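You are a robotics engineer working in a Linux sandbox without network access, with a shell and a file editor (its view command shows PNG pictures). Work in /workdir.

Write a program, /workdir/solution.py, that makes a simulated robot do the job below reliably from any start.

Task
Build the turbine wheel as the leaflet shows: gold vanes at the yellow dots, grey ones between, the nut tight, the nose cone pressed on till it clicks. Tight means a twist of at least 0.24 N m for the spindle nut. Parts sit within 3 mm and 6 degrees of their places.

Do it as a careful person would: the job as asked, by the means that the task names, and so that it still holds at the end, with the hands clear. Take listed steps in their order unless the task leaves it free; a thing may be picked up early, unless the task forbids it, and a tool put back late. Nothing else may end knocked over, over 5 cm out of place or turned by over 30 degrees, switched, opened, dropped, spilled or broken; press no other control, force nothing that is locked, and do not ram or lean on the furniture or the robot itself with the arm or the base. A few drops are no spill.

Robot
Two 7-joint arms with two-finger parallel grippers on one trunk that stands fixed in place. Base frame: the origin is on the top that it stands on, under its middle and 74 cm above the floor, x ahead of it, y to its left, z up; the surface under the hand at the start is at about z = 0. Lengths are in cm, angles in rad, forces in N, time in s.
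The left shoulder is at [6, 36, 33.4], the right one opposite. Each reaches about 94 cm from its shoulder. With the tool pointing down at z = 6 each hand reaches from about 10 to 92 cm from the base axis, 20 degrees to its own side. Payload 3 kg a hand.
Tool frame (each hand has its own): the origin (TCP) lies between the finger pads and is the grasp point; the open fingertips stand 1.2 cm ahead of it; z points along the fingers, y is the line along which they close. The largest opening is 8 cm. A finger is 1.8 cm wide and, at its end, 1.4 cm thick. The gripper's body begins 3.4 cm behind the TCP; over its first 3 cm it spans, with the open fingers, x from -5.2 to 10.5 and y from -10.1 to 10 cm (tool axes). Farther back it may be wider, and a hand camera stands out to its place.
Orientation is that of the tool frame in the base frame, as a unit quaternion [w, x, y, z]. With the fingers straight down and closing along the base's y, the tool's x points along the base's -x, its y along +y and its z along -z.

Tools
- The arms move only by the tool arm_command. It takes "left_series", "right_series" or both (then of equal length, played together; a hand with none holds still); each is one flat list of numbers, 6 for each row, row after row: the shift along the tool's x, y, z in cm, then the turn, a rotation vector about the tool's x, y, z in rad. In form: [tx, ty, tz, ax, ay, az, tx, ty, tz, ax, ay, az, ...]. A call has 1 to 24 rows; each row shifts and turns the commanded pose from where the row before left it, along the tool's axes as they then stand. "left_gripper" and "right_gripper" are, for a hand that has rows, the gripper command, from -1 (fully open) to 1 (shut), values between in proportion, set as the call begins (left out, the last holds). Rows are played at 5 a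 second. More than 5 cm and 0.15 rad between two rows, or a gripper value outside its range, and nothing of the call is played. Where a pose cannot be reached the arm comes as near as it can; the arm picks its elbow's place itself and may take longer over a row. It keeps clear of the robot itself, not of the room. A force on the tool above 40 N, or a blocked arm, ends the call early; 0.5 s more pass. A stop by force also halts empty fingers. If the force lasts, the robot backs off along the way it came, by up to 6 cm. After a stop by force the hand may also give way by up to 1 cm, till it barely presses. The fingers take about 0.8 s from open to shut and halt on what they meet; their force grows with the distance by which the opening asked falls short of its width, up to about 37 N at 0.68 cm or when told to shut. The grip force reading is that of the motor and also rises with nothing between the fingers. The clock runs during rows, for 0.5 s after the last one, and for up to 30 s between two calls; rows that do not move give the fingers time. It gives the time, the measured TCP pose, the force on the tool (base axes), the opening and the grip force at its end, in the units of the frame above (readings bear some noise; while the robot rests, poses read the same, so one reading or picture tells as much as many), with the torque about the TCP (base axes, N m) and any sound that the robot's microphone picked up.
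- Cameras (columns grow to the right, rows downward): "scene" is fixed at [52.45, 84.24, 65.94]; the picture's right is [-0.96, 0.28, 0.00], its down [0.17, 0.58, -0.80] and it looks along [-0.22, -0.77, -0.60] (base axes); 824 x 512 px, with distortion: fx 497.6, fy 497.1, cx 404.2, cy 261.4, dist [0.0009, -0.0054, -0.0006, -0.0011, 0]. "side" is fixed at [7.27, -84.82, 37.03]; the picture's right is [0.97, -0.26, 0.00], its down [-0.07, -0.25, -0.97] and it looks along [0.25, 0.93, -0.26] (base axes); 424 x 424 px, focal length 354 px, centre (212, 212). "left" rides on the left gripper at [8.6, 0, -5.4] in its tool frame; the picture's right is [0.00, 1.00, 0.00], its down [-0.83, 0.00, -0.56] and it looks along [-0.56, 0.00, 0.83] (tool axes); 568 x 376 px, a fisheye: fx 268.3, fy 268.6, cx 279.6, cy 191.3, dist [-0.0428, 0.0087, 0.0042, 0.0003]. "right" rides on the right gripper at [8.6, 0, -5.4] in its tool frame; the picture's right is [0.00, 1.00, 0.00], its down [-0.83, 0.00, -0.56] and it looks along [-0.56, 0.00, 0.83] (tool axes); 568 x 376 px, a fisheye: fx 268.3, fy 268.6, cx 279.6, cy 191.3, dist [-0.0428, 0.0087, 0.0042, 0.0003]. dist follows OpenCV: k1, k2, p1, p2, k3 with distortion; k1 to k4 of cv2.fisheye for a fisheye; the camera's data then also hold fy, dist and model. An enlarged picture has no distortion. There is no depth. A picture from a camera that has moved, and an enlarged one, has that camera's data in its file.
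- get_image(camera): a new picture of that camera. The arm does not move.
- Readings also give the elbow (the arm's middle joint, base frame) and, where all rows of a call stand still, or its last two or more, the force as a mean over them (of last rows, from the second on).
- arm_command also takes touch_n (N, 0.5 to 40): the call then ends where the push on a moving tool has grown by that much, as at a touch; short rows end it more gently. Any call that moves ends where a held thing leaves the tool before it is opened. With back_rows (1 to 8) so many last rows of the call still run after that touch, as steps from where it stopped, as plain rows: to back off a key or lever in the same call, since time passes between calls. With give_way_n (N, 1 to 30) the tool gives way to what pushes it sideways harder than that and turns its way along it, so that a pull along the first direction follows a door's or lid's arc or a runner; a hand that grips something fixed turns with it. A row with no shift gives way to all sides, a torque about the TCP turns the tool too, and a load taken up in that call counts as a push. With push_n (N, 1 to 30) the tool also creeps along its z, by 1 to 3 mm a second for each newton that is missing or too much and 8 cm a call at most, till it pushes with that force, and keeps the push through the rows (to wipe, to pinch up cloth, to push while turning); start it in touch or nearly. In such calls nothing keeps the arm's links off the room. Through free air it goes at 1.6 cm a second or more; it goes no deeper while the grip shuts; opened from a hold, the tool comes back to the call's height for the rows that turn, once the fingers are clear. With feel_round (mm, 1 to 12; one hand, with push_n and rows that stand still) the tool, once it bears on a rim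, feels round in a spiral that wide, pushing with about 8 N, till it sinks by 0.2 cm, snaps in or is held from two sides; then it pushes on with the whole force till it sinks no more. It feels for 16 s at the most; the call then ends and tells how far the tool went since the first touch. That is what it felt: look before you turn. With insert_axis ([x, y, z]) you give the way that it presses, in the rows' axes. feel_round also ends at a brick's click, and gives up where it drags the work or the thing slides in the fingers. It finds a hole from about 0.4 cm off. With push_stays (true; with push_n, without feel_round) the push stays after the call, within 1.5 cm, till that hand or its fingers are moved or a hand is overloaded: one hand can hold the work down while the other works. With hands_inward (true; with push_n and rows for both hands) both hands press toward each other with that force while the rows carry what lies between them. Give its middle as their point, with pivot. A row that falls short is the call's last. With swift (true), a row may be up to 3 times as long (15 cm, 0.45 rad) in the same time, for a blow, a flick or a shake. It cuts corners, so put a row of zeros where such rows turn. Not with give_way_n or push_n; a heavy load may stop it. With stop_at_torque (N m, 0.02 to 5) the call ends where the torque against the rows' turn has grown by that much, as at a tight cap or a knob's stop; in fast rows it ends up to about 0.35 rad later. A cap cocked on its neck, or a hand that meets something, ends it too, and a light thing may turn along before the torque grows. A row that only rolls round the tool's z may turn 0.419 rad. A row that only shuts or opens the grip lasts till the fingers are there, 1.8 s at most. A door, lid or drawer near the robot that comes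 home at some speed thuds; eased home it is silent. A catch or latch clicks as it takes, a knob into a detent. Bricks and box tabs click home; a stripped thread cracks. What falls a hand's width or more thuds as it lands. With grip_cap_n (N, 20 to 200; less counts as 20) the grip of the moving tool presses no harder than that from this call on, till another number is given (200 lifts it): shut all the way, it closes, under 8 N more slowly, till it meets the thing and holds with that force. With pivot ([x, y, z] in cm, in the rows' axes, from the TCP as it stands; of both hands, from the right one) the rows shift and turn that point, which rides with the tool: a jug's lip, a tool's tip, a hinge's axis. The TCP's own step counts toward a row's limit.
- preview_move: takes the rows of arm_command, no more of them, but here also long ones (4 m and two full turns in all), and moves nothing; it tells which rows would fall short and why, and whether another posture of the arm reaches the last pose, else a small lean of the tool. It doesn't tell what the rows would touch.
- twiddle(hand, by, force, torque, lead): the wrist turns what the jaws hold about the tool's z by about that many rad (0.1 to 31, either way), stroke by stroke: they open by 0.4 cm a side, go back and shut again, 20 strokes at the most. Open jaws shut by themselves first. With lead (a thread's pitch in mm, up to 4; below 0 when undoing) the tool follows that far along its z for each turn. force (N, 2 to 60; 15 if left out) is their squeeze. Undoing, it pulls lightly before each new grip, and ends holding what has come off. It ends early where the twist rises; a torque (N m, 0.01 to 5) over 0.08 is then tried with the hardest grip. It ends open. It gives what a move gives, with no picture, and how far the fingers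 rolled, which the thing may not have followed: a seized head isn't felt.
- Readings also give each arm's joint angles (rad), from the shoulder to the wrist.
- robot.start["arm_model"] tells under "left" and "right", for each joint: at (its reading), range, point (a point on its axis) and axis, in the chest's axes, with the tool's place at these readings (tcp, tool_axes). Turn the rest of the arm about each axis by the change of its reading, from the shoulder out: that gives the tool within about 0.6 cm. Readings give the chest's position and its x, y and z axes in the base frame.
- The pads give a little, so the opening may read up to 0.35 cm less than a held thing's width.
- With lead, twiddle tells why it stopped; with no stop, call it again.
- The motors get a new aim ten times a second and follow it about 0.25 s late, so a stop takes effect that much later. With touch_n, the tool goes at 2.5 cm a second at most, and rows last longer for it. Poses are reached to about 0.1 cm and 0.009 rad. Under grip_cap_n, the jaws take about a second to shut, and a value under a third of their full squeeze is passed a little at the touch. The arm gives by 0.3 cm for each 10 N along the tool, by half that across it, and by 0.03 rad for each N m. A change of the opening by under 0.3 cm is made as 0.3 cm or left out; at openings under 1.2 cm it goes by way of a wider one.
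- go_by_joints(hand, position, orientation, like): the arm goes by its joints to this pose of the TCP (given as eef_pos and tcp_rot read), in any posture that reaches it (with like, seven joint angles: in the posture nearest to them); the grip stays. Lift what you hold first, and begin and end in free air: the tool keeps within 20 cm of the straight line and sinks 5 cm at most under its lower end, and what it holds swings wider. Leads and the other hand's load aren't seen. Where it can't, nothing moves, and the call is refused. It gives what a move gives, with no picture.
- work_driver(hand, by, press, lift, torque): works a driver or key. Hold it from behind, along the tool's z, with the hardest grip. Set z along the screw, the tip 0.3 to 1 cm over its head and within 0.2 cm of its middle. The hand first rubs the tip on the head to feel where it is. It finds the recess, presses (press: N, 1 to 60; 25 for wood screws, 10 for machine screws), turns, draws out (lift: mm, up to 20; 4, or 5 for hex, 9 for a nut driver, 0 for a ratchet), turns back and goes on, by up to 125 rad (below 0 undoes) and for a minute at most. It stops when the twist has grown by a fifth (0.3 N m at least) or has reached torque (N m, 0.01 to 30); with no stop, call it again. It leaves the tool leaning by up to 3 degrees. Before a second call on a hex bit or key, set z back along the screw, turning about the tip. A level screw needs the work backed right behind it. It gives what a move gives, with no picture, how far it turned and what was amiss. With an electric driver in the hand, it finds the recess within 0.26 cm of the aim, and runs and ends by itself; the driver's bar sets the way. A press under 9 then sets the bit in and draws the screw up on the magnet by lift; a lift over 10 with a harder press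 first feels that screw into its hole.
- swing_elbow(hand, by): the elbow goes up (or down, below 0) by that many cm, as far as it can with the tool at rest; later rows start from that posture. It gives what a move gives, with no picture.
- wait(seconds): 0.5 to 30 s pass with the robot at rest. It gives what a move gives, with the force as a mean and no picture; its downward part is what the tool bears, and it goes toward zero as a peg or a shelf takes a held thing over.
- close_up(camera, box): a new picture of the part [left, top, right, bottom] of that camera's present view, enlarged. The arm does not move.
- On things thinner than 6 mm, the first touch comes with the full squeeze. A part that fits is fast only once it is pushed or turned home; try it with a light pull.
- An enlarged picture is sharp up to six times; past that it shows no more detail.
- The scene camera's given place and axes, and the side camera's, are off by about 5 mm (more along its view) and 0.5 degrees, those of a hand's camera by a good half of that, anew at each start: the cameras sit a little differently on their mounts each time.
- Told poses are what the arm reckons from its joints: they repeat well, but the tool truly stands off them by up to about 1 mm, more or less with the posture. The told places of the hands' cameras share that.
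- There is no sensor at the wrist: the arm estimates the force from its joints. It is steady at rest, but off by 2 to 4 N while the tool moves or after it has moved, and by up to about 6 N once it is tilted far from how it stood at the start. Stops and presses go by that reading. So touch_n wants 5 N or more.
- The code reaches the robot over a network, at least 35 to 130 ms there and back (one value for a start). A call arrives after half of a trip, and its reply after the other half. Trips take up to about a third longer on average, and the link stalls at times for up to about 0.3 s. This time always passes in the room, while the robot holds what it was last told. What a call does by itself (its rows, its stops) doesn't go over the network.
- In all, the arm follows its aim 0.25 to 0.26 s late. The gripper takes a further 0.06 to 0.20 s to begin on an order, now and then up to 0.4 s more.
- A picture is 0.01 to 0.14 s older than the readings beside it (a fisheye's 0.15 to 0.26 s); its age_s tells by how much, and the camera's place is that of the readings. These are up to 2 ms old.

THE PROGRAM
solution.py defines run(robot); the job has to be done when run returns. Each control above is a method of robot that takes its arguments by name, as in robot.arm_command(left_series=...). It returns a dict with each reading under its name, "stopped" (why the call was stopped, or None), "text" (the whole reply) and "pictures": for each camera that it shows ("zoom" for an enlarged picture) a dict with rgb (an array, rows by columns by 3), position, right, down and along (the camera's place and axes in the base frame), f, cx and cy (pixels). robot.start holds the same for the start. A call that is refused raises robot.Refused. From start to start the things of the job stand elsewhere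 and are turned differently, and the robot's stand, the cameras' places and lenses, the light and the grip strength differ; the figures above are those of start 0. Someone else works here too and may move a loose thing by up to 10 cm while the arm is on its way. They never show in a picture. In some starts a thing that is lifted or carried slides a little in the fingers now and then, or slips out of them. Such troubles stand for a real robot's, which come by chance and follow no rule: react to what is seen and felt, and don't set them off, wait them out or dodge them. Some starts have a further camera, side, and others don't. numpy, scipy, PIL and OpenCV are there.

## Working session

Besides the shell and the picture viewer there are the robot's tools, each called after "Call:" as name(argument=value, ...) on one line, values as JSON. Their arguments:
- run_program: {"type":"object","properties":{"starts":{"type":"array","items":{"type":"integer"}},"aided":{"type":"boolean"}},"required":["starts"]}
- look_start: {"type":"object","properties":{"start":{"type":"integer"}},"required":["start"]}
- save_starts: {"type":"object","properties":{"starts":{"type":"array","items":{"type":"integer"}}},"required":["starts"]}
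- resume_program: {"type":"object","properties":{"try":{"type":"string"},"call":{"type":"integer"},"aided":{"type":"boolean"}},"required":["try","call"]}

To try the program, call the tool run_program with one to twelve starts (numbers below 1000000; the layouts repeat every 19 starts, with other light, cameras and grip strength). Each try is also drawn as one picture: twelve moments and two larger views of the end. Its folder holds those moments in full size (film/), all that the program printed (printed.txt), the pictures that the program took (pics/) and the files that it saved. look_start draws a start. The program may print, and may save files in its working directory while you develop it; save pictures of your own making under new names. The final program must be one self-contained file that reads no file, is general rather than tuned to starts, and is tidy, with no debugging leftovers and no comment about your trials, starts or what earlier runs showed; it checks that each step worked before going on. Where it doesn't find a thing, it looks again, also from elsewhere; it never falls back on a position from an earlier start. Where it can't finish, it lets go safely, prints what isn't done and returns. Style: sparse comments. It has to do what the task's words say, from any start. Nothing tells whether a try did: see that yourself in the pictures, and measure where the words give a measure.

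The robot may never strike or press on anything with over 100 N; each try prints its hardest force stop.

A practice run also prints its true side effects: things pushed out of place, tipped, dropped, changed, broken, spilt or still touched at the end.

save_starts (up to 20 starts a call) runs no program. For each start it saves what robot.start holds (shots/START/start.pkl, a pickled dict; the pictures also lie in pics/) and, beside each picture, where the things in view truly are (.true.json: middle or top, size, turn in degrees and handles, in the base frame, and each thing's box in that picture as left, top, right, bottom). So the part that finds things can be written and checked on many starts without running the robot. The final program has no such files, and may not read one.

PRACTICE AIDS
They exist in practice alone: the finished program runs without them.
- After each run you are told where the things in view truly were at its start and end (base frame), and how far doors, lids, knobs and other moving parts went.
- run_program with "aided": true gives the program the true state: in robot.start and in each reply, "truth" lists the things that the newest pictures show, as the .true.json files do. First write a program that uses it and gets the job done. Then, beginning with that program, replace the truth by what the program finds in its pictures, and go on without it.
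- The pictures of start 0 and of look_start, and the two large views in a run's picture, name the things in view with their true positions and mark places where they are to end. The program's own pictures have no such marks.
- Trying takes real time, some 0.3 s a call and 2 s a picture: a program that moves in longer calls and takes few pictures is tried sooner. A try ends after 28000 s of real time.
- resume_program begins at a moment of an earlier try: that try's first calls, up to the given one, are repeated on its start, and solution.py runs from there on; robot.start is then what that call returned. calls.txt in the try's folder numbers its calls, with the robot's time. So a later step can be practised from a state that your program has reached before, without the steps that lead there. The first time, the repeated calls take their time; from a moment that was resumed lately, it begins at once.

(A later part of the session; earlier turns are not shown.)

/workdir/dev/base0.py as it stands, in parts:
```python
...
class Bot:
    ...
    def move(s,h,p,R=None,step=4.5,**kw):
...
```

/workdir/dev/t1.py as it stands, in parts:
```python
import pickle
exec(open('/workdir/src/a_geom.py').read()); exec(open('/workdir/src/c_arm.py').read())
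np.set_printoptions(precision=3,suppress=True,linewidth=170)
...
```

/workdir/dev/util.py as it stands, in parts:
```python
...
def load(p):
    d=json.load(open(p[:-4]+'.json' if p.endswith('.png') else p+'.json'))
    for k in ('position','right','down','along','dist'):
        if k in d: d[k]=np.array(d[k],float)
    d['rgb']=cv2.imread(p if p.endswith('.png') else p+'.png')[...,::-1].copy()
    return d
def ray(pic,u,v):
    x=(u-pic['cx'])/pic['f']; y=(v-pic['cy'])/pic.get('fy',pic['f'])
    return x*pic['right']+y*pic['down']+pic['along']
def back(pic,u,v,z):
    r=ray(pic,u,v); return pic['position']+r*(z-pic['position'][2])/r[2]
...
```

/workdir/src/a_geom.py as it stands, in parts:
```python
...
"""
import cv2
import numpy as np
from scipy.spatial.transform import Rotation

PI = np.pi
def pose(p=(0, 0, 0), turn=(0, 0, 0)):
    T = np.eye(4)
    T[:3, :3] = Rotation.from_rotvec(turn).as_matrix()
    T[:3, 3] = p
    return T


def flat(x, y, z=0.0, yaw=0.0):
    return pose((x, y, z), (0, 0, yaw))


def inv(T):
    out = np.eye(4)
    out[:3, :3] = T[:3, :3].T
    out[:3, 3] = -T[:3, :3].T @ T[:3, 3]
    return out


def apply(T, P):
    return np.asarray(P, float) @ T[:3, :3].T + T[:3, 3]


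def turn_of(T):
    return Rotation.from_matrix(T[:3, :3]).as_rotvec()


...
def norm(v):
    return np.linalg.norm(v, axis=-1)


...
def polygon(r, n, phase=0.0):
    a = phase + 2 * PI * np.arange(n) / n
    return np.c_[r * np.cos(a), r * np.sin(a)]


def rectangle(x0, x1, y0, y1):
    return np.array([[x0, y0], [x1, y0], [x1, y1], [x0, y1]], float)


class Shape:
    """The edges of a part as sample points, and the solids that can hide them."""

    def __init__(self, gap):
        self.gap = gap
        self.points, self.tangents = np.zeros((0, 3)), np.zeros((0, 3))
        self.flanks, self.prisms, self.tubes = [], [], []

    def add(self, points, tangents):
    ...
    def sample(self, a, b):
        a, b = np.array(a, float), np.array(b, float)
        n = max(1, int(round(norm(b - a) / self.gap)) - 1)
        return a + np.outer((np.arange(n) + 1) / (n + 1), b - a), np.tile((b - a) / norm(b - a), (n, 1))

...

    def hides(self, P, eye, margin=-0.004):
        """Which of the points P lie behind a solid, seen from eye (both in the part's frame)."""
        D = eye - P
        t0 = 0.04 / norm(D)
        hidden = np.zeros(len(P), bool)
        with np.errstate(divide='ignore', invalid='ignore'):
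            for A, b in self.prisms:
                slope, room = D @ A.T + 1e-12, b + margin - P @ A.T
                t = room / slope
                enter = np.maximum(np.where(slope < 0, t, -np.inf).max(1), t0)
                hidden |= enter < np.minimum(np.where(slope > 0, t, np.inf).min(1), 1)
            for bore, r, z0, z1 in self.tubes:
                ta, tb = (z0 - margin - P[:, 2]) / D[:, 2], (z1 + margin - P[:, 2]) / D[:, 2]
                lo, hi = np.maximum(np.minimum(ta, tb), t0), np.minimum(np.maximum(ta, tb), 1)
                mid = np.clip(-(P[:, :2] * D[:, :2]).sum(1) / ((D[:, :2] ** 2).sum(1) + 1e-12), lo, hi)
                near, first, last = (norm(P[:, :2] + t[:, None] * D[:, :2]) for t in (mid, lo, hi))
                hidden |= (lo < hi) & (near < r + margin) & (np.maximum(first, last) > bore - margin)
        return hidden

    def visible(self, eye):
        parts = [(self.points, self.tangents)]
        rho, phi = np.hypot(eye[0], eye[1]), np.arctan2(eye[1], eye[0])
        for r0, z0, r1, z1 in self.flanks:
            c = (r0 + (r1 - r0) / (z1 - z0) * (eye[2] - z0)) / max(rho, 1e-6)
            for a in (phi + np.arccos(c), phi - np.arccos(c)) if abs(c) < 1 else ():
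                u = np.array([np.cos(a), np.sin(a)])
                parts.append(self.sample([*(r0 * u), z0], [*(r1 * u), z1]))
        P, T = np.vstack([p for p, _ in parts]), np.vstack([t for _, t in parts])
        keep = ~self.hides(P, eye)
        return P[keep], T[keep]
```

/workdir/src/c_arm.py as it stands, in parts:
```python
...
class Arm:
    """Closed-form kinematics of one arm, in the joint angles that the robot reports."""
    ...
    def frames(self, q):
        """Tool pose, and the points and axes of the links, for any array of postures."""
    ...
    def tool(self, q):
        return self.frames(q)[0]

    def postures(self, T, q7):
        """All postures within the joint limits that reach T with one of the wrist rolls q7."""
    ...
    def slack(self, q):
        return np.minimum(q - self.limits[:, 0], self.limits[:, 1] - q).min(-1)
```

View /workdir/dev/m0.png

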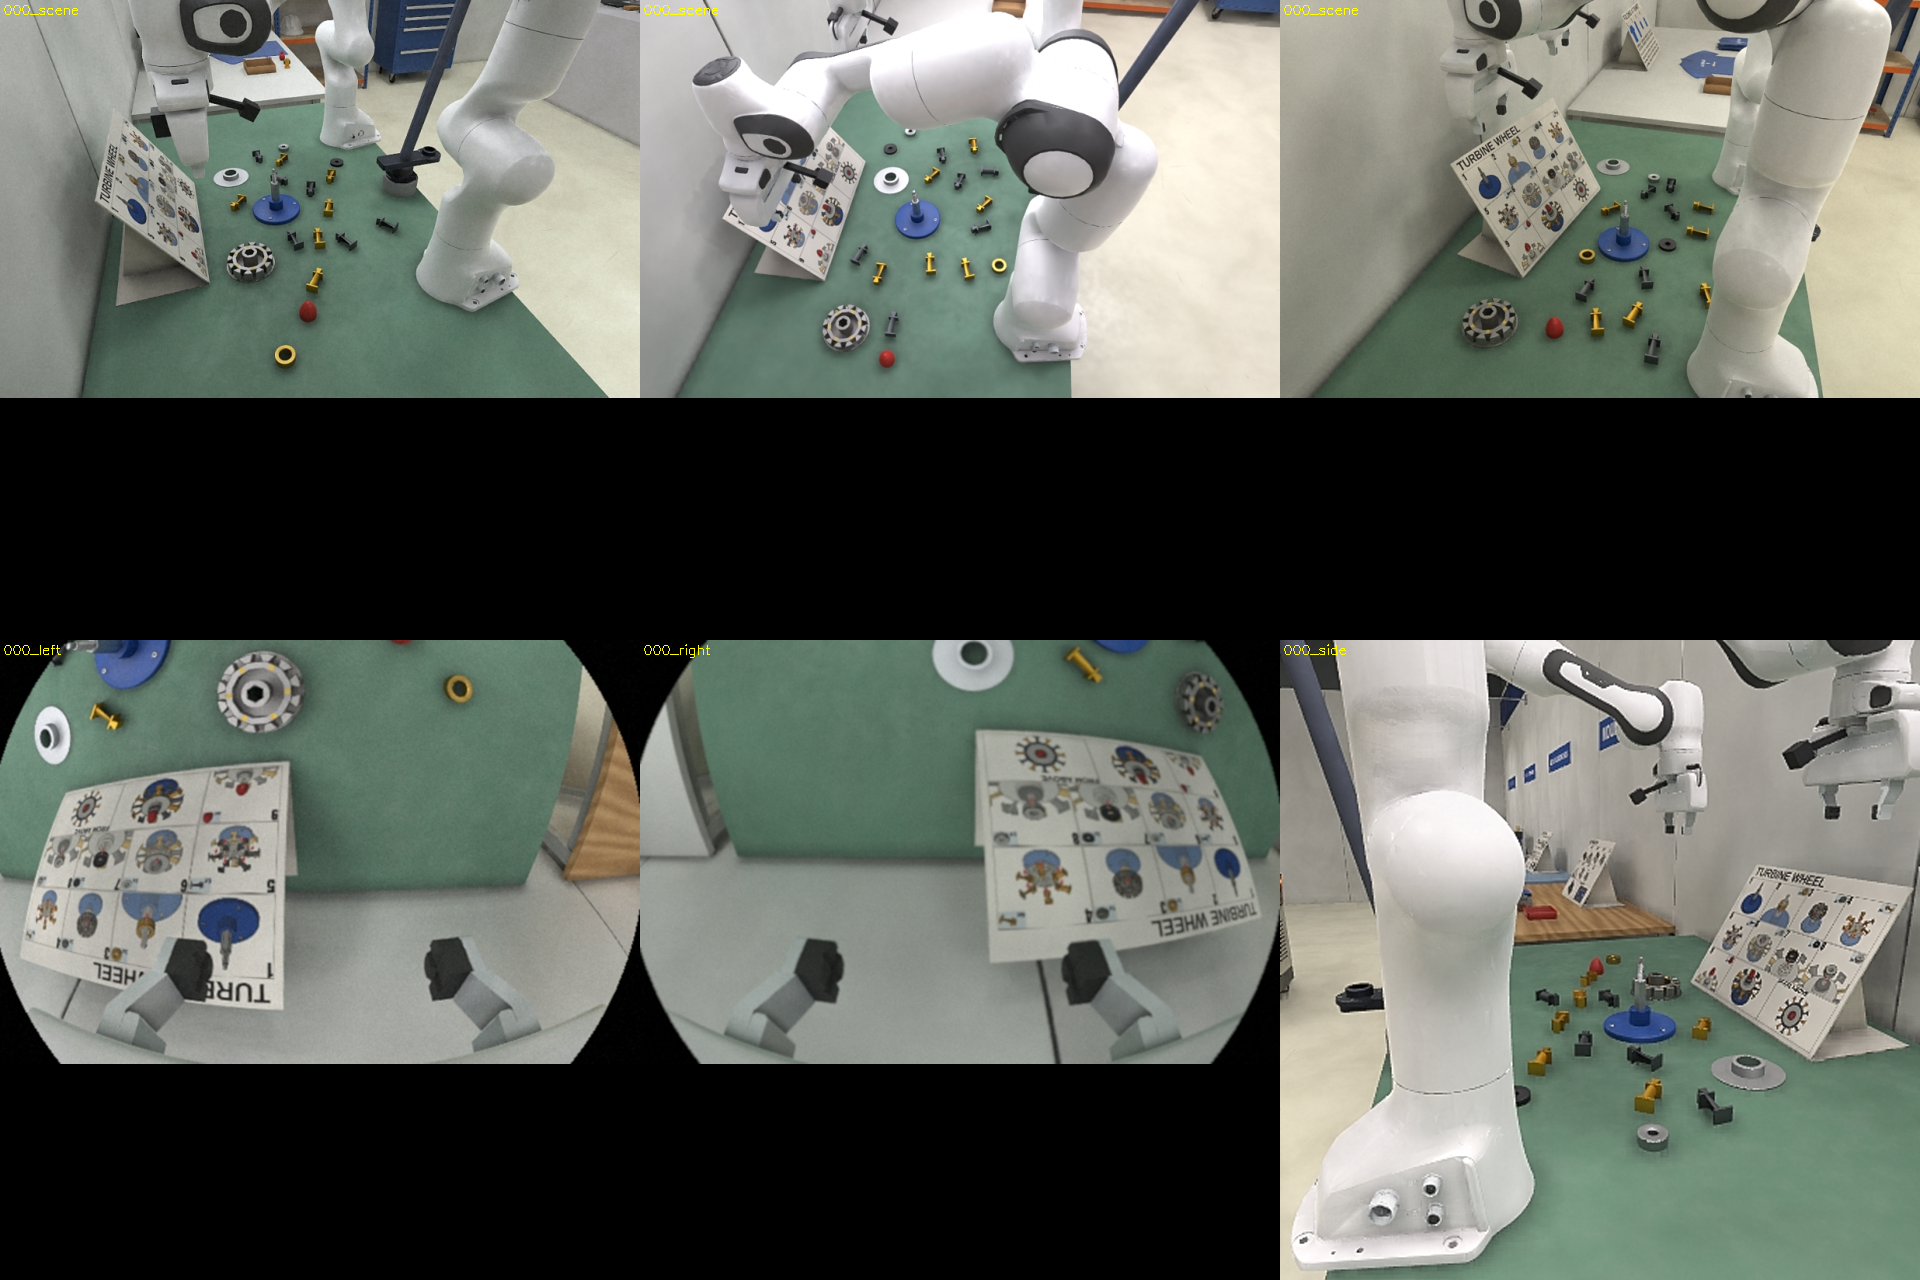

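```bash
cd /workdir; python3 - <<'E'
import sys; sys.path.insert(0,'dev')
from util import *
np.set_printoptions(precision=2,suppress=True)
def fray(p,u,v):
    x=cv2.fisheye.undistortPoints(np.array([[[u,v]]],float),np.array([[p['f'],0,p['cx']],[0,p['fy'],p['cy']],[0,0,1]]),p['dist'])[0,0]
    return p['position'],x[0]*p['right']+x[1]*p['down']+p['along']
def tri(*R):
    A=np.zeros((3,3));b=np.zeros(3)
    for o,d in R:
        d=d/np.linalg.norm(d);M=np.eye(3)-np.outer(d,d);A+=M;b+=M@o
    return np.linalg.solve(A,b)
L,R,S,Sd=[load('shots/0/pics/000_'+n) for n in('left','right','scene','side')]
k=568/640
pr=lambda p,u,v:(p['position'],ray(p,u,v))
print('BL',tri(fray(L,289*k,122*k),fray(R,587*k,117*k),pr(S,270,362)))
print('BR',tri(fray(L,66*k,153*k),fray(R,336*k,90*k),pr(Sd,353.8,278)))
print('TL',tri(fray(L,283*k,369*k),fray(R,620*k,277*k),pr(S,122,258),pr(Sd,316,150)))
print('TR',tri(fray(L,21*k,318*k),fray(R,350*k,323*k),pr(S,148,140)))
print('foot',back(S,150,392,0),'wall',back(S,112,480,0),back(S,150,260,0))
E
```

```text
BL [56.39 24.34  4.74]
BR [ 58.52 -19.86   0.8 ]
TL [72.81 23.03 26.63]
TR [ 74.51 -19.48  26.08]
foot [77.61 22.7   0.  ] wall [81.03 37.41  0.  ] [ 81.55 -15.9    0.  ]
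```

```bash
cd /workdir; python3 - <<'E'
s=open('src/a_geom.py').read()
s=s.replace("from scipy.spatial.transform import Rotation\n","from scipy.sparse.csgraph import shortest_path\nfrom scipy.spatial.distance import cdist\nfrom scipy.spatial.transform import Rotation\n")
s=s.replace("import cv2\n","from collections import namedtuple\nfrom itertools import product\n\nimport cv2\n")
s=s.replace('''def inv(T):''','''def downward(yaw, pitch=0.0):
    """A tool that points down with its camera side toward yaw, that side lifted by pitch."""
    return flat(0, 0, 0, yaw) @ pose(turn=(PI, 0, 0)) @ pose(turn=(0, pitch, 0))


def inv(T):''')
s=s.replace('''def rectangle(''','''def level(points, z):
    return np.c_[points, np.full(len(points), z)]


def rectangle(''')
i=s.index('class Shape:'); j=s.index('    def hides(')
s=s[:i]+'''def along(a, b, gap):
    """Points between a and b about gap apart, and the line's direction at each."""
    a, b = np.array(a, float), np.array(b, float)
    n = max(1, int(round(norm(b - a) / gap)) - 1)
    return a + np.outer((np.arange(n) + 1) / (n + 1), b - a), np.tile((b - a) / norm(b - a), (n, 1))


class Shape:
    """A part's visible edges as sample points, its solids, and points on its skin to keep clear of."""

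    def __init__(self, gap):
        self.gap = gap
        self.points, self.tangents, self.skin = np.zeros((3, 0, 3))
        self.flanks, self.prisms, self.tubes, self.hulls = [], [], [], []

    def add(self, points, tangents):
        self.points = np.vstack([self.points, points])
        self.tangents = np.vstack([self.tangents, tangents])

    def line(self, a, b):
        self.add(*along(a, b, self.gap))

    def loop(self, corners, z):
        for a, b in zip(corners, np.roll(corners, -1, 0)):
            self.line([*a, z], [*b, z])

    def circle(self, r, z, centre=(0, 0)):
        c = polygon(1, max(12, int(2 * PI * r / self.gap)))
        self.add(level(r * c + centre, z), level(c[:, ::-1] * [-1, 1], 0))

    def prism(self, corners, z0, z1, edges=True):
        ahead = np.roll(corners, -1, 0)
        n = (ahead - corners)[:, ::-1] * [1, -1] / norm(ahead - corners)[:, None]
        self.prisms.append((np.vstack([level(n, 0), [0, 0, 1], [0, 0, -1]]), np.r_[(n * corners).sum(1), z1, -z0]))
        self.hulls.append(np.vstack([level(corners, z0), level(corners, z1)]))
        rim = np.vstack([corners] + [along(a, b, 0.7)[0] for a, b in zip(corners, ahead) if norm(b - a) > 1])
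        self.skin = np.vstack([self.skin] + [level(rim, z) for z in np.linspace(z0, z1, 2 + int(z1 - z0))])
        if edges:
            self.loop(corners, z0)
            self.loop(corners, z1)
            for c in corners:
                self.line([*c, z0], [*c, z1])

    def tube(self, bore, r, z0, z1, rims=(0, 1), top=None):
        """A turned solid of radius r, tapering to the radius top if that is given."""
        top = top or r
        self.tubes.append((bore, top, z0, z1))
        self.hulls.append(np.vstack([level(polygon(r, 24), z0), level(polygon(top, 24), z1)]))
        for radius, z in np.linspace((r, z0), (top, z1), 2 + int(z1 - z0)):
            self.skin = np.vstack([self.skin, level(polygon(radius, 3 + int(8 * radius)), z)])
        for i in rims:
            self.circle((r, top)[i], (z0, z1)[i])
        if z1 - z0 > 0.5:
            self.flanks.append((r, z0, top, z1))

'''+s[j:]
s=s.replace("parts.append(self.sample([*(r0 * u), z0], [*(r1 * u), z1]))","parts.append(along([*(r0 * u), z0], [*(r1 * u), z1], self.gap))")
open('src/a_geom.py','w').write(s)
E
cat > src/b_parts.py <<'E'


def stand_shape():
    s = Shape(0.25)
    s.tube(0, 6.49, 0, 1.04)
    s.tube(0, 1.875, 1.04, 3.97)
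    s.prism(polygon(1.09, 6), 3.97, 9.28)
    s.tube(0, 0.595, 9.5, 12.45, rims=())
    s.tube(0, 0.4, 12.6, 13.55, rims=())
    for screw in polygon(5.21, 3, PI):
        s.circle(0.168, 1.52, screw)
    return s


def ring_shape(bore, r, height):
    s = Shape(0.16)
    s.tube(bore, r, 0, height)
    s.circle(bore + 0.1, height)
    s.circle(bore + 0.1, 0)
    return s


def disc_shape():
    s = Shape(0.25)
    s.tube(0, 5.59, 0, 0.3)
    s.tube(1.0, 1.69, 0.3, 4.12, rims=(1,))
    s.loop(polygon(1.13, 6, PI / 6), 4.12)
    s.loop(polygon(3.31, 12, PI / 12), 2.53)
    s.loop(polygon(4.10, 12, PI / 12), 2.53)
    s.tubes.append((3.25, 3.96, 0.3, 2.53))
    s.hulls.append(level(polygon(5.1, 12, PI / 12), 2.53))
    s.skin = np.vstack([s.skin, level(polygon(3.3, 24), 2.53)])
    for dot in polygon(3.61, 6):
        s.circle(0.325, 2.53, dot)
    for k in range(12):
        turn = flat(0, 0, 0, (2 * k + 1) * PI / 12)[:2, :2].T
        foot = np.array([[4.095, -0.385], [5.107, -0.99], [5.2, 0], [5.107, 0.99], [4.095, 0.385]]) @ turn
        s.prism(foot, 0.3, 2.39, edges=False)
        s.loop(np.array([[4.192, -0.33], [5.026, -0.826], [5.11, 0], [5.026, 0.826], [4.192, 0.33]]) @ turn, 2.53)
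        for i in (1, 3):
            s.line([*foot[i], 0.3], [*foot[i], 2.39])
    return s


def vane_shape():
    s = Shape(0.2)
    s.prism(np.array([[-2.73, -0.636], [-1.515, -0.31], [-1.515, 0.31], [-2.73, 0.636]]), 0.03, 2.17)
    s.prism(rectangle(-1.515, -1.25, -1.145, 1.145), 0.03, 2.17)
    s.prism(np.array([[-1.25, -0.45], [2.44, -0.65], [2.44, 0.65], [-1.25, 0.45]]), 0.2, 2.0, edges=False)
    s.prism(rectangle(2.44, 2.75, -1.3, 1.3), 0.03, 2.17)
    return s


def cover_shape():
    s = Shape(0.25)
    s.tube(1.78, 5.4, 0, 0.3, rims=(1,))
    s.tube(1.78, 2.4, 0.3, 1.9)
    s.circle(1.78, 1.9)
    return s


def cone_shape():
    s = Shape(0.14)
    s.tube(0, 1.8, 0, 1.2, rims=(0,))
    s.tube(0, 1.8, 1.2, 2.35, rims=(), top=1.49)
    s.tube(0, 1.49, 2.35, 3.45, rims=(), top=0.88)
    s.tube(0, 0.88, 3.45, 4.15, rims=(1,), top=0.28)
    return s


class Kind:
    """A kind of part. Its frame has z up along the spindle and the origin on its underside."""

    def __init__(self, name, colour, shape, count=1):
        self.name, self.colour, self.shape, self.count = name, colour, shape, count
        self.low, self.high = shape.skin.min(0), shape.skin.max(0)
        self.middle = np.array([0, 0, self.high[2] / 2])
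        self.radius = norm(shape.skin - self.middle).max()


STAND = Kind('stand', 'blue', stand_shape())
SLEEVE = Kind('sleeve', 'gold', ring_shape(1.145, 1.885, 1.6))
DISC = Kind('disc', 'grey', disc_shape())
GOLD = Kind('gold vane', 'gold', vane_shape(), count=6)
GREY = Kind('grey vane', 'grey', vane_shape(), count=6)
COVER = Kind('cover plate', 'grey', cover_shape())
WASHER = Kind('washer', 'grey', ring_shape(0.64, 2.2, 0.9))
NUT = Kind('nut', 'grey', ring_shape(0.63, 1.78, 1.42))
CONE = Kind('nose cone', 'red', cone_shape())
ORDER = (SLEEVE, DISC, GOLD, GREY, COVER, WASHER, NUT, CONE)


class Thing:
    def __init__(self, kind, place):
        self.kind, self.place = kind, place

    @property
    def middle(self):
        return apply(self.place, self.kind.middle)
E
cat >> src/c_arm.py <<'E'

    def strain(self, q):
        """How unnatural a posture is, or how near a joint's end."""
        return np.abs(q) @ [0.15, 0, 0.5, 0, 0.3, 0, 0] + 6 * np.maximum(0.35 - self.slack(q), 0)

    def balls(self, q):
        """Balls (x, y, z, r) round the links: shoulder and upper arm, elbow, forearm and wrist, hand."""
        T, f = self.frames(q)
        x, y, z, tcp = np.moveaxis(T[..., :3, :], -1, 0)
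        shoulder, elbow, wrist = self.shoulder, f['elbow'], f['wrist']
        centres = [shoulder + 7 * f['a2'], shoulder - 7 * f['a2'], shoulder + 11 * f['upper'],
                   shoulder + 21 * f['upper'], elbow + 5.5 * f['a4'], elbow - 5.5 * f['a4'],
                   wrist - 26 * f['fore'], wrist - 17 * f['fore'] + 4 * f['a6'], wrist - 9 * f['fore'] + 7 * f['a6'],
                   wrist + 7.5 * f['a6'], wrist, tcp - 22 * z, tcp - 15 * z,
                   tcp - 7 * z + 7 * y, tcp - 7 * z - 7 * y, tcp - 7 * z + 8 * x, tcp - 2 * z]
        radii = [6.2, 6.2, 6.2, 6.2, 6, 6, 6, 5, 4.5, 5.5, 5.5, 5.5, 5, 4, 4, 3, 4]
        centres = np.stack(centres, -2)
        return np.concatenate([centres, np.broadcast_to(radii, centres.shape[:-1])[..., None]], -1)
E
cat > src/d_space.py <<'E'


def finger_boxes(opening):
    """Boxes (x0, y0, z0, x1, y1, z1) round the fingers, in the tool frame."""
    one = np.array([[-0.95, 0, -0.6, 0.95, 1.45, 1.2], [-1, 0.4, -1.3, 1, 2, -0.1], [-1.1, 0.9, -3.4, 1.1, 2.7, -1]])
    one[:, [1, 4]] += opening / 2
    return np.vstack([one, one[:, [0, 4, 2, 3, 1, 5]] * [1, -1, 1, 1, -1, 1]])


HAND_BOXES = np.array([[-1.7, -10.4, -5, 1.7, 10.4, -3.4], [-3, -10.4, -11, 3, 10.4, -5],
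                       [-5.3, -1.8, -8.3, -2.5, 1.8, -4.6], [6.9, -1.4, -8.6, 10.8, 1.4, -4.6],
                       [2.5, -0.9, -10, 7, 0.9, -6.5], [-4.5, -9.2, -17, 4.5, 4.5, -11]])
CORNERS = np.array(list(product((0, 3), (1, 4), (2, 5))))


def hand_boxes(opening, load=None):
    """Boxes round the whole hand, and round what it holds (a Thing placed in the tool frame)."""
    boxes = [finger_boxes(opening), HAND_BOXES]
    if load:
        skin = apply(load.place, load.kind.shape.skin)
        boxes.append(np.r_[skin.min(0), skin.max(0)])
    return np.vstack(boxes)


def box_gap(T, boxes, balls, far=3.0):
    """Least gap, up to far, between the boxes at any of the tool poses T and the balls."""
    T = T.reshape(-1, 4, 4)
    balls = balls[cdist(balls[:, :3], T[:, :3, 3]).min(1) < 24 + balls[:, 3]]
    local = (balls[:, :3] - T[:, None, :3, 3]) @ T[:, :3, :3]
    pad = balls[:, 3:] + far
    near = ((local > boxes[:, :3].min(0) - pad) & (local < boxes[:, 3:].max(0) + pad)).all(-1)
    p = local[near][:, None]
    d = np.maximum(boxes[:, :3] - p, p - boxes[:, 3:])
    gaps = (norm(np.maximum(d, 0)) + np.minimum(d.max(-1), 0)).min(1) - balls[np.nonzero(near)[1], 3]
    return gaps.min(initial=far)


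def ball_gap(sets, balls):
    """Least gap between each set of balls and the other balls."""
    own = sets.reshape(-1, 4)
    gaps = (cdist(own[:, :3], balls[:, :3]) - balls[:, 3]).min(1, initial=99) - own[:, 3]
    return gaps.reshape(sets.shape[:-1]).min(-1)


def in_the_way(a, b, balls):
    s = np.clip((balls[:, :3] - a) @ (b - a) / norm(b - a) ** 2, 0, 1)
    return (norm(a + np.outer(s, b - a) - balls[:, :3]) < balls[:, 3]).any()


class Room:
    """What is known to stand where. The balls round the robot's body include the gap that it keeps from itself."""
    LEAFLET = (42, 16, 26)
    MAST = [[-2, 0, 3, 5.5], [-2, 4, 11, 4.5], [-2, -4, 11, 4.5], [-4, 0, 19, 4], [-6, 0, 26, 4], [-9, 0, 34, 4]]
    COLUMN = [[-8, 0, 2, 11], [0, 0, 0, 10.5], [0, 0, 6.5, 10.5], [0, 0, 14, 8], [0, 0, 20, 8], [0, 0, 27, 8],
              [0, 0, 33.4, 8]]

    def __init__(self, shoulders):
        self.body = np.vstack([self.MAST] + [np.add(self.COLUMN, [x, y, 0, 0]) for x, y, _ in shoulders])
        self.built, self.loose = [], []
        self.leaflet = np.zeros((0, 4))
        self.floor, self.wall = self.LEAFLET[2], 64.0

    def set_leaflet(self, foot):
        """foot: the middle of its lower edge, x pointing the way it leans."""
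        width, lean, height = self.LEAFLET
        sheet = [[0.8 + s * lean, y, s * height] for s in np.linspace(0, 1, 16) for y in np.linspace(-width / 2, width / 2, 22)]
        self.leaflet = level(apply(foot, sheet), 1.5)
        self.floor, self.wall = 0.0, foot[0, 3] + lean + 2

    def scenery(self, without=None):
        skins = [apply(t.place, t.kind.shape.skin) for t in self.built + self.loose if t is not without]
        return np.vstack([self.leaflet] + [level(skin, 0.0) for skin in skins])

    def hand_gap(self, T, boxes, scenery):
        """The hand's gap from the table, the wall and the things on the table."""
        T = T.reshape(-1, 4, 4)
        corners = boxes[:, CORNERS].reshape(-1, 3) @ T[:, :3, :3].transpose(0, 2, 1) + T[:, None, :3, 3]
        scenery = scenery[scenery[:, 2] + scenery[:, 3] > corners[..., 2].min() - 3]
        return min(corners[..., 2].min() - self.floor + 0.15, self.wall - corners[..., 0].max(), box_gap(T, boxes, scenery))

    def link_gap(self, arm, q):
        """For each posture, the gap that the links keep beyond what they need."""
        balls = arm.balls(q)
        links = balls[..., 4:13, :]
        tall = np.vstack([self.leaflet[::3]] + [[*t.middle[:2], 9, 8] for t in self.built[:1]])
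        own = norm(balls[..., :4, None, :3] - balls[..., None, 9:, :3]) - balls[..., :4, None, 3] - balls[..., None, 9:, 3]
        return np.min([ball_gap(links, self.body), ball_gap(links, tall) - 2.5, own.min((-1, -2)) - 1,
                       (links[..., 2] - links[..., 3]).min(-1) - self.floor - 3,
                       self.wall - (links[..., 0] + links[..., 3]).max(-1)], 0)
E
cat > src/f_hand.py <<'E'


class Setback(Exception):
    """A step did not work; it can be tried again."""


Reach = namedtuple('Reach', 'cost hand posture park')
ROLLS = np.arange(-3.6, 2.06, 0.025)
PARKS = [np.array([turn - out, -0.4, -turn, 2.25, -0.35 * np.sin(turn), 1.0, -0.8])
         for out in (1.25, 1.7) for turn in (0.0, 0.5, -0.5, 1.0, -1.0, 1.5)]
WIDE, FINE = 1.5, 0.25


class Hand:
    """One arm with its gripper and camera."""

    def __init__(self, name, robot):
        self.name, self.robot = name, robot
        self.arm = Arm(name, robot.start)
        self.room = self.other = self.load = self.table_tint = None
        self.mount = MOUNT
        self.park, self.shunned = None, np.zeros((0, 7))
        self.random = np.random.default_rng(0)
        self.read(robot.start)
        self.aim, self.settled = self.tool, True

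    def read(self, reply):
        w, x, y, z = reply[self.name + '_tcp_rot']
        self.tool = pose(reply[self.name + '_eef_pos'], Rotation.from_quat([x, y, z, w]).as_rotvec())
        self.q = np.array(reply[self.name + '_joint angles'])
        self.opening = reply[self.name + '_opening']
        self.force, self.twist = np.array(reply[self.name + '_force']), reply[self.name + '_ft_torque'][2]

    def call(self, control, **arguments):
        reply = getattr(self.robot, control)(**arguments)
        self.read(reply)
        self.settled = control == 'wait'
        return reply

    def rows(self, goal, step, rest=0):
        shift, turn = goal[:3, 3] - self.aim[:3, 3], turn_of(inv(self.aim) @ goal)
        n = int(np.clip(np.ceil(max(norm(shift) / step, norm(turn) / 0.13)), 1, 24 - rest))
        rows = [np.r_[(self.aim @ pose(turn=turn * i / n))[:3, :3].T @ shift, turn] / n for i in range(n)]
        return {self.name + '_series': np.ravel(rows + [np.zeros(6)] * rest).tolist()}

    def can_slide(self, goal):
        return 'every row is in reach' in self.robot.preview_move(**self.rows(goal, 2))['text']

    def slide(self, goal, step=3.0, rest=0, **options):
        """A straight move. Rows count from the commanded pose, which is kept in aim."""
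        start = self.aim
        reply = self.call('arm_command', **self.rows(goal, step, rest), **options)
        self.aim = goal
        if "on the row's line" in (reply['stopped'] or ''):
            line = goal[:3, 3] - start[:3, 3]
            s = np.clip((self.tool[:3, 3] - start[:3, 3]) @ line / max(line @ line, 1e-9), 0, 1)
            self.aim = pose(start[:3, 3] + s * line, turn_of(start @ pose(turn=s * turn_of(inv(start) @ goal))))
        elif reply['stopped']:
            self.aim = self.tool
        return reply

    def jaws(self, width):
        """Opens to this width; 0 grips with the full force."""
        reply = self.call('arm_command', **{self.name + '_series': [0] * 6, self.name + '_gripper': 1 - min(width, 8) / 4})
        if reply['stopped']:
            self.aim = self.tool
        return reply

    def look(self, point, radius):
        """An enlarged picture of the ball of this radius round a point."""
        if not self.settled:
            self.call('wait', seconds=0.5)
        x, y, z = apply(inv(self.tool @ self.mount), point)
        centre = FISHEYE_CENTRE + FISHEYE_F * np.arctan2(np.hypot(x, y), z) * np.array([x, y]) / max(np.hypot(x, y), 1e-6)
        half = np.clip(FISHEYE_F * np.arctan2(radius, norm([x, y, z])), 48, 140)
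        centre = np.clip(centre, half, np.array([568, 376]) - half)
        box = np.r_[centre - half, centre + half].round().astype(int).tolist()
        return View(self.robot.close_up(camera=self.name, box=box)['pictures']['zoom'], self)

    def other_balls(self, park):
        return self.other.arm.balls(park) + [0, 0, 0, 2]

    def reach(self, path, boxes, scenery, hover_boxes=None):
        """The best posture at the first pose of a straight path, and a place for the other arm; or None."""
        path, room = np.array(path), self.room
        high = self.arm.postures(path[0], ROLLS)
        low = self.arm.postures(path[-1], ROLLS) if len(path) > 1 else high
        if not len(high) or not len(low) or box_gap(path, boxes, room.body) < 0:
            return None
        if room.hand_gap(path, boxes, scenery) < FINE:
            return None
        if room.hand_gap(path[0], boxes if hover_boxes is None else hover_boxes, scenery) < WIDE:
            return None
        jump = cdist(high, low, 'chebyshev')
        pairs = np.stack([high, low[jump.argmin(1)]], 1)
        cost = self.arm.strain(pairs).mean(1) + 0.5 * jump.min(1) + 0.05 * np.abs(high - self.q).sum(1)
        usable = (jump.min(1) < 0.8) & (self.arm.slack(pairs).min(1) > 0.06)
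        usable &= cdist(high, self.shunned, 'chebyshev').min(1, initial=9) > 0.3
        pairs, cost = pairs[usable], cost[usable]
        if len(pairs):
            cost = np.where(room.link_gap(self.arm, pairs).min(1) > 0, cost, np.inf)
        if not np.isfinite(cost).any():
            return None
        links, best = self.arm.balls(pairs)[:, :, :13], None
        for park in sorted(PARKS, key=lambda p: p is not self.other.park):
            others = self.other_balls(park)
            total = np.where(ball_gap(links, others).min(1) > 0.5, cost, np.inf) + 0.2 * (park is not self.other.park)
            if total.min() < (best.cost if best else np.inf) and box_gap(path, boxes, others) > 0:
                best = Reach(total.min(), self, pairs[total.argmin(), 0], park)
            if best and best.cost <= cost.min() + 0.2:
                break
        return best

    def vantage(self, point, distance, pitches, yaws):
        """The best posture from which the camera has a free view of a point."""
        boxes, scenery, found = hand_boxes(8, self.load), self.room.scenery(), []
        for pitch, yaw in product(pitches, yaws):
            T = downward(yaw, pitch)
            eye = point - distance * apply(T, SIGHT)
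            T[:3, 3] = eye - apply(T, MOUNT[:3, 3])
            if not in_the_way(eye, point, np.vstack([self.room.body - [0, 0, 0, 1.5], self.room.leaflet])):
                found.append(self.reach([T], boxes, scenery))
        return min(filter(None, found), key=lambda r: r.cost, default=None)

    def route(self, goal, barred):
        """Postures that lead to the goal by straight lines in joint space, clear of everything."""
        room, arm = self.room, self.arm
        boxes, scenery, others = hand_boxes(self.opening, self.load), room.scenery(), self.other_balls(self.other.q)

        def gap(a, b):
            q = np.linspace(a, b, 2 + int(np.abs(b - a) @ [25, 25, 25, 25, 15, 15, 5]))
            T = arm.tool(q)
            return min(room.link_gap(arm, q).min(), ball_gap(arm.balls(q)[:, :13], others).min(),
                       box_gap(T, boxes, np.vstack([room.body, others])), room.hand_gap(T, boxes, scenery) - WIDE)

        nodes, verdicts = [self.q, goal], {}
        ends = [min(0, gap(q, q)) - 0.1 for q in nodes]
        for stage in range(8):
            weights = cdist(nodes, nodes, 'chebyshev') + 0.3 * cdist(nodes, nodes, 'cityblock') + 0.3
            while True:
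                for (i, j), clear in verdicts.items():
                    weights[i, j] = weights[i, j] if clear else np.inf
                before = shortest_path(weights, indices=0, return_predecessors=True)[1]
                if before[1] < 0:
                    break
                chain = [1]
                while chain[0]:
                    chain.insert(0, before[chain[0]])
                for i, j in zip(chain, chain[1:]):
                    if (i, j) not in verdicts:
                        need = min([0] + [ends[k] for k in (i, j) if k < 2])
                        refused = any(np.allclose([nodes[i], nodes[j]], edge, atol=0.02) for edge in barred)
                        verdicts[i, j] = not refused and gap(nodes[i], nodes[j]) > need
                if all(verdicts[edge] for edge in zip(chain, chain[1:])):
                    return [nodes[i] for i in chain[1:]]
            for s, height in product((0, 0.5, 1), (room.floor + 21, room.floor + 31)):
                q = self.q + s * (goal - self.q) + self.random.normal(0, 0.1 * stage, 7)
                T = pose([*self.random.normal(0, 2 * stage, 2), 0]) @ arm.tool(q)
                T[2, 3] = max(T[2, 3], height)
                options = arm.postures(T, ROLLS)
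                options = options[arm.slack(options) > 0.1]
                if len(options):
                    q = options[norm(options - q).argmin()]
                    nodes += [q] if gap(q, q) > 0 else []
        raise Setback(f'no free way for the {self.name} arm')

    def hop(self, q):
        """Long swings are halved, so that the robot has no reason to pick a way of its own."""
        tcp = self.arm.tool(np.linspace(self.q, q, 9))[:, :3, 3]
        if norm(tcp - np.linspace(tcp[0], tcp[-1], 9)).max() > 14 or tcp[:, 2].min() < tcp[[0, -1], 2].min() - 3.5:
            self.hop((self.q + q) / 2)
        T = self.arm.tool(q)
        x, y, z, w = Rotation.from_matrix(T[:3, :3]).as_quat()
        reply = self.call('go_by_joints', hand=self.name, position=T[:3, 3].tolist(), orientation=[w, x, y, z], like=q.tolist())
        self.aim = self.tool if reply['stopped'] else T
        if reply['stopped']:
            raise Setback(reply['stopped'])

    def travel(self, goal):
        self.park, barred = None, []
        for _ in range(4):
            q = goal
            try:
                for q in self.route(goal, barred):
                    self.hop(q)
                return
            except self.robot.Refused:
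                barred.append([self.q, q])
        self.shunned = np.vstack([self.shunned, goal])
        raise Setback(f'the robot finds no way for the {self.name} arm')

    def go_park(self, park):
        if park is not self.park:
            self.travel(park)
            self.park = park

    def go(self, reach):
        self.other.go_park(reach.park)
        self.travel(reach.posture)
E
cat > src/e_vision.py <<'E'


MOUNT = pose((8.6, 0, -5.4))
MOUNT[:3, :3] = Rotation.from_matrix([[0, -0.8268, -0.5625], [1, 0, 0], [0, -0.5625, 0.8268]]).as_matrix()
FISHEYE_F, FISHEYE_CENTRE = 266.0, np.array([279.6, 191.3])
SIGHT = np.array([-np.sin(0.38), 0, np.cos(0.38)])


class View:
    """An enlarged picture of a hand's camera."""

    def __init__(self, picture, hand):
        self.rgb, self.f = picture['rgb'], picture['f']
        self.centre = np.array([picture['cx'], picture['cy']])
        axes = Rotation.from_matrix(np.c_[picture['right'], picture['down'], picture['along']]).as_matrix()
        self.tool = pose(hand.tool[:3, 3])
        self.tool[:3, :3] = axes @ MOUNT[:3, :3].T
        self.hand, self.opening = hand, hand.opening
E
cat > dev/t_survey.py <<'E'


import pickle,time
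np.set_printoptions(precision=2,suppress=True,linewidth=170)
def run(robot):
    hands=[Hand(n,robot) for n in('left','right')]
    room=Room([h.arm.shoulder for h in hands])
    for h,o in zip(hands,hands[::-1]): h.room,h.other=room,o
    out=[]
    for p in [(42,0),(42,30),(16,22),(36,58),(12,56),(42,-30),(16,-22),(36,-56),(12,-56),(16,0)]:
        t0=time.process_time()
        P=np.array([*p,0.]); best=None
        for pitch in (0.38,0.15,0.6,-0.1,0.8):
            c=[h.vantage(P,46,[pitch],np.arange(12)*PI/6) for h in hands]
            c=[r for r in c if r]
            if c: best=min(c,key=lambda r:r.cost+0.3*(r.hand.park is not None)); break
        if not best: print(p,'none'); continue
        t1=time.process_time()
        try: best.hand.go(best)
        except Setback as e: print(p,e); continue
        v=best.hand.look(P,23)
        print(p,best.hand.name,pitch,round(best.cost,2),best.posture,best.hand.q-best.posture,'t',round(t1-t0,2),round(time.process_time()-t1,2))
        out.append(dict(hand=best.hand.name,rgb=v.rgb,f=v.f,centre=v.centre,tool=v.tool,opening=v.opening,aim=P))
    pickle.dump(out,open('views.pkl','wb'))
    for box in ([100,100,400,200],[-20,-20,100,100]):
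        try: z=robot.close_up(camera='left',box=box)['pictures']['zoom']; print(z['rgb'].shape,z['f'],z['cx'],z['cy'])
        except robot.Refused as e: print(e)
    hands[0].jaws(0); print('grip',robot.wait(seconds=0.5)['left_finger_force'])
E
cat src/[a-f]_*.py dev/t_survey.py > solution.py; python3 -c "
exec(open('solution.py').read())
print(np.abs(downward(0.7,0.3)-flat(0,0,0,0.7+PI)@pose(turn=(0,PI,0))@pose(turn=(0,0.3,0))).max())
import pickle
st=pickle.load(open('shots/0/start.pkl','rb'))
for n in ('left','right'):
  a=Arm(n,st)
  for p in PARKS: print(a.tool(p)[:3,3],a.tool(p)[:3,2],a.slack(p))
for k in (STAND,)+ORDER: print(k.name,len(k.shape.points),len(k.shape.skin),k.radius)
"
```

```text
1.6653345369377348e-16
[21.41 82.37 45.74] [ 0.09  0.27 -0.96] 0.78687
[19.4  83.74 43.14] [ 0.12  0.22 -0.97] 0.78687
[23.83 82.26 43.14] [ 0.03  0.25 -0.97] 0.78687
[19.21 84.99 36.08] [ 0.12  0.09 -0.99] 0.78687
[24.73 83.15 36.08] [-0.04  0.15 -0.99] 0.6123400000000001
[20.46 84.41 26.59] [ 0.09 -0.08 -0.99] 0.78687
[-0.3  84.45 45.74] [-0.04  0.29 -0.96] 0.78687
[-2.7  84.81 43.14] [ 0.02  0.25 -0.97] 0.78687
[ 1.93 85.42 43.14] [-0.08  0.24 -0.97] 0.6623399999999999
[-3.41 85.86 36.08] [ 0.07  0.14 -0.99] 0.78687
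[ 2.36 86.61 36.08] [-0.1   0.12 -0.99] 0.16233999999999993
[-2.03 85.88 26.59] [ 0.11 -0.03 -0.99] 0.78687
[ 21.41 -82.37  45.74] [ 0.09 -0.27 -0.96] 0.78687
[ 19.4  -83.74  43.14] [ 0.12 -0.22 -0.97] 0.78687
[ 23.83 -82.26  43.14] [ 0.03 -0.25 -0.97] 0.78687
[ 19.21 -84.99  36.08] [ 0.12 -0.09 -0.99] 0.78687
[ 24.73 -83.15  36.08] [-0.04 -0.15 -0.99] 0.6123400000000001
[ 20.46 -84.41  26.59] [ 0.09  0.08 -0.99] 0.78687
[ -0.3  -84.45  45.74] [-0.04 -0.29 -0.96] 0.78687
[ -2.7  -84.81  43.14] [ 0.02 -0.25 -0.97] 0.78687
[  1.93 -85.42  43.14] [-0.08 -0.24 -0.97] 0.6623399999999999
[ -3.41 -85.86  36.08] [ 0.07 -0.14 -0.99] 0.78687
[  2.36 -86.61  36.08] [-0.1  -0.12 -0.99] 0.16233999999999993
[ -2.03 -85.88  26.59] [ 0.11  0.03 -0.99] 0.78687
stand 612 358 9.381936100826952
sleeve 244 54 2.047736555321509
disc 886 534 5.957491082662231
gold vane 250 139 3.2295084765332325
grey vane 250 139 3.2295084765332325
cover plate 299 158 5.482928049865328
washer 230 40 2.2455511572885625
nut 194 51 1.91637678967368
nose cone 92 149 2.746930104680496
```

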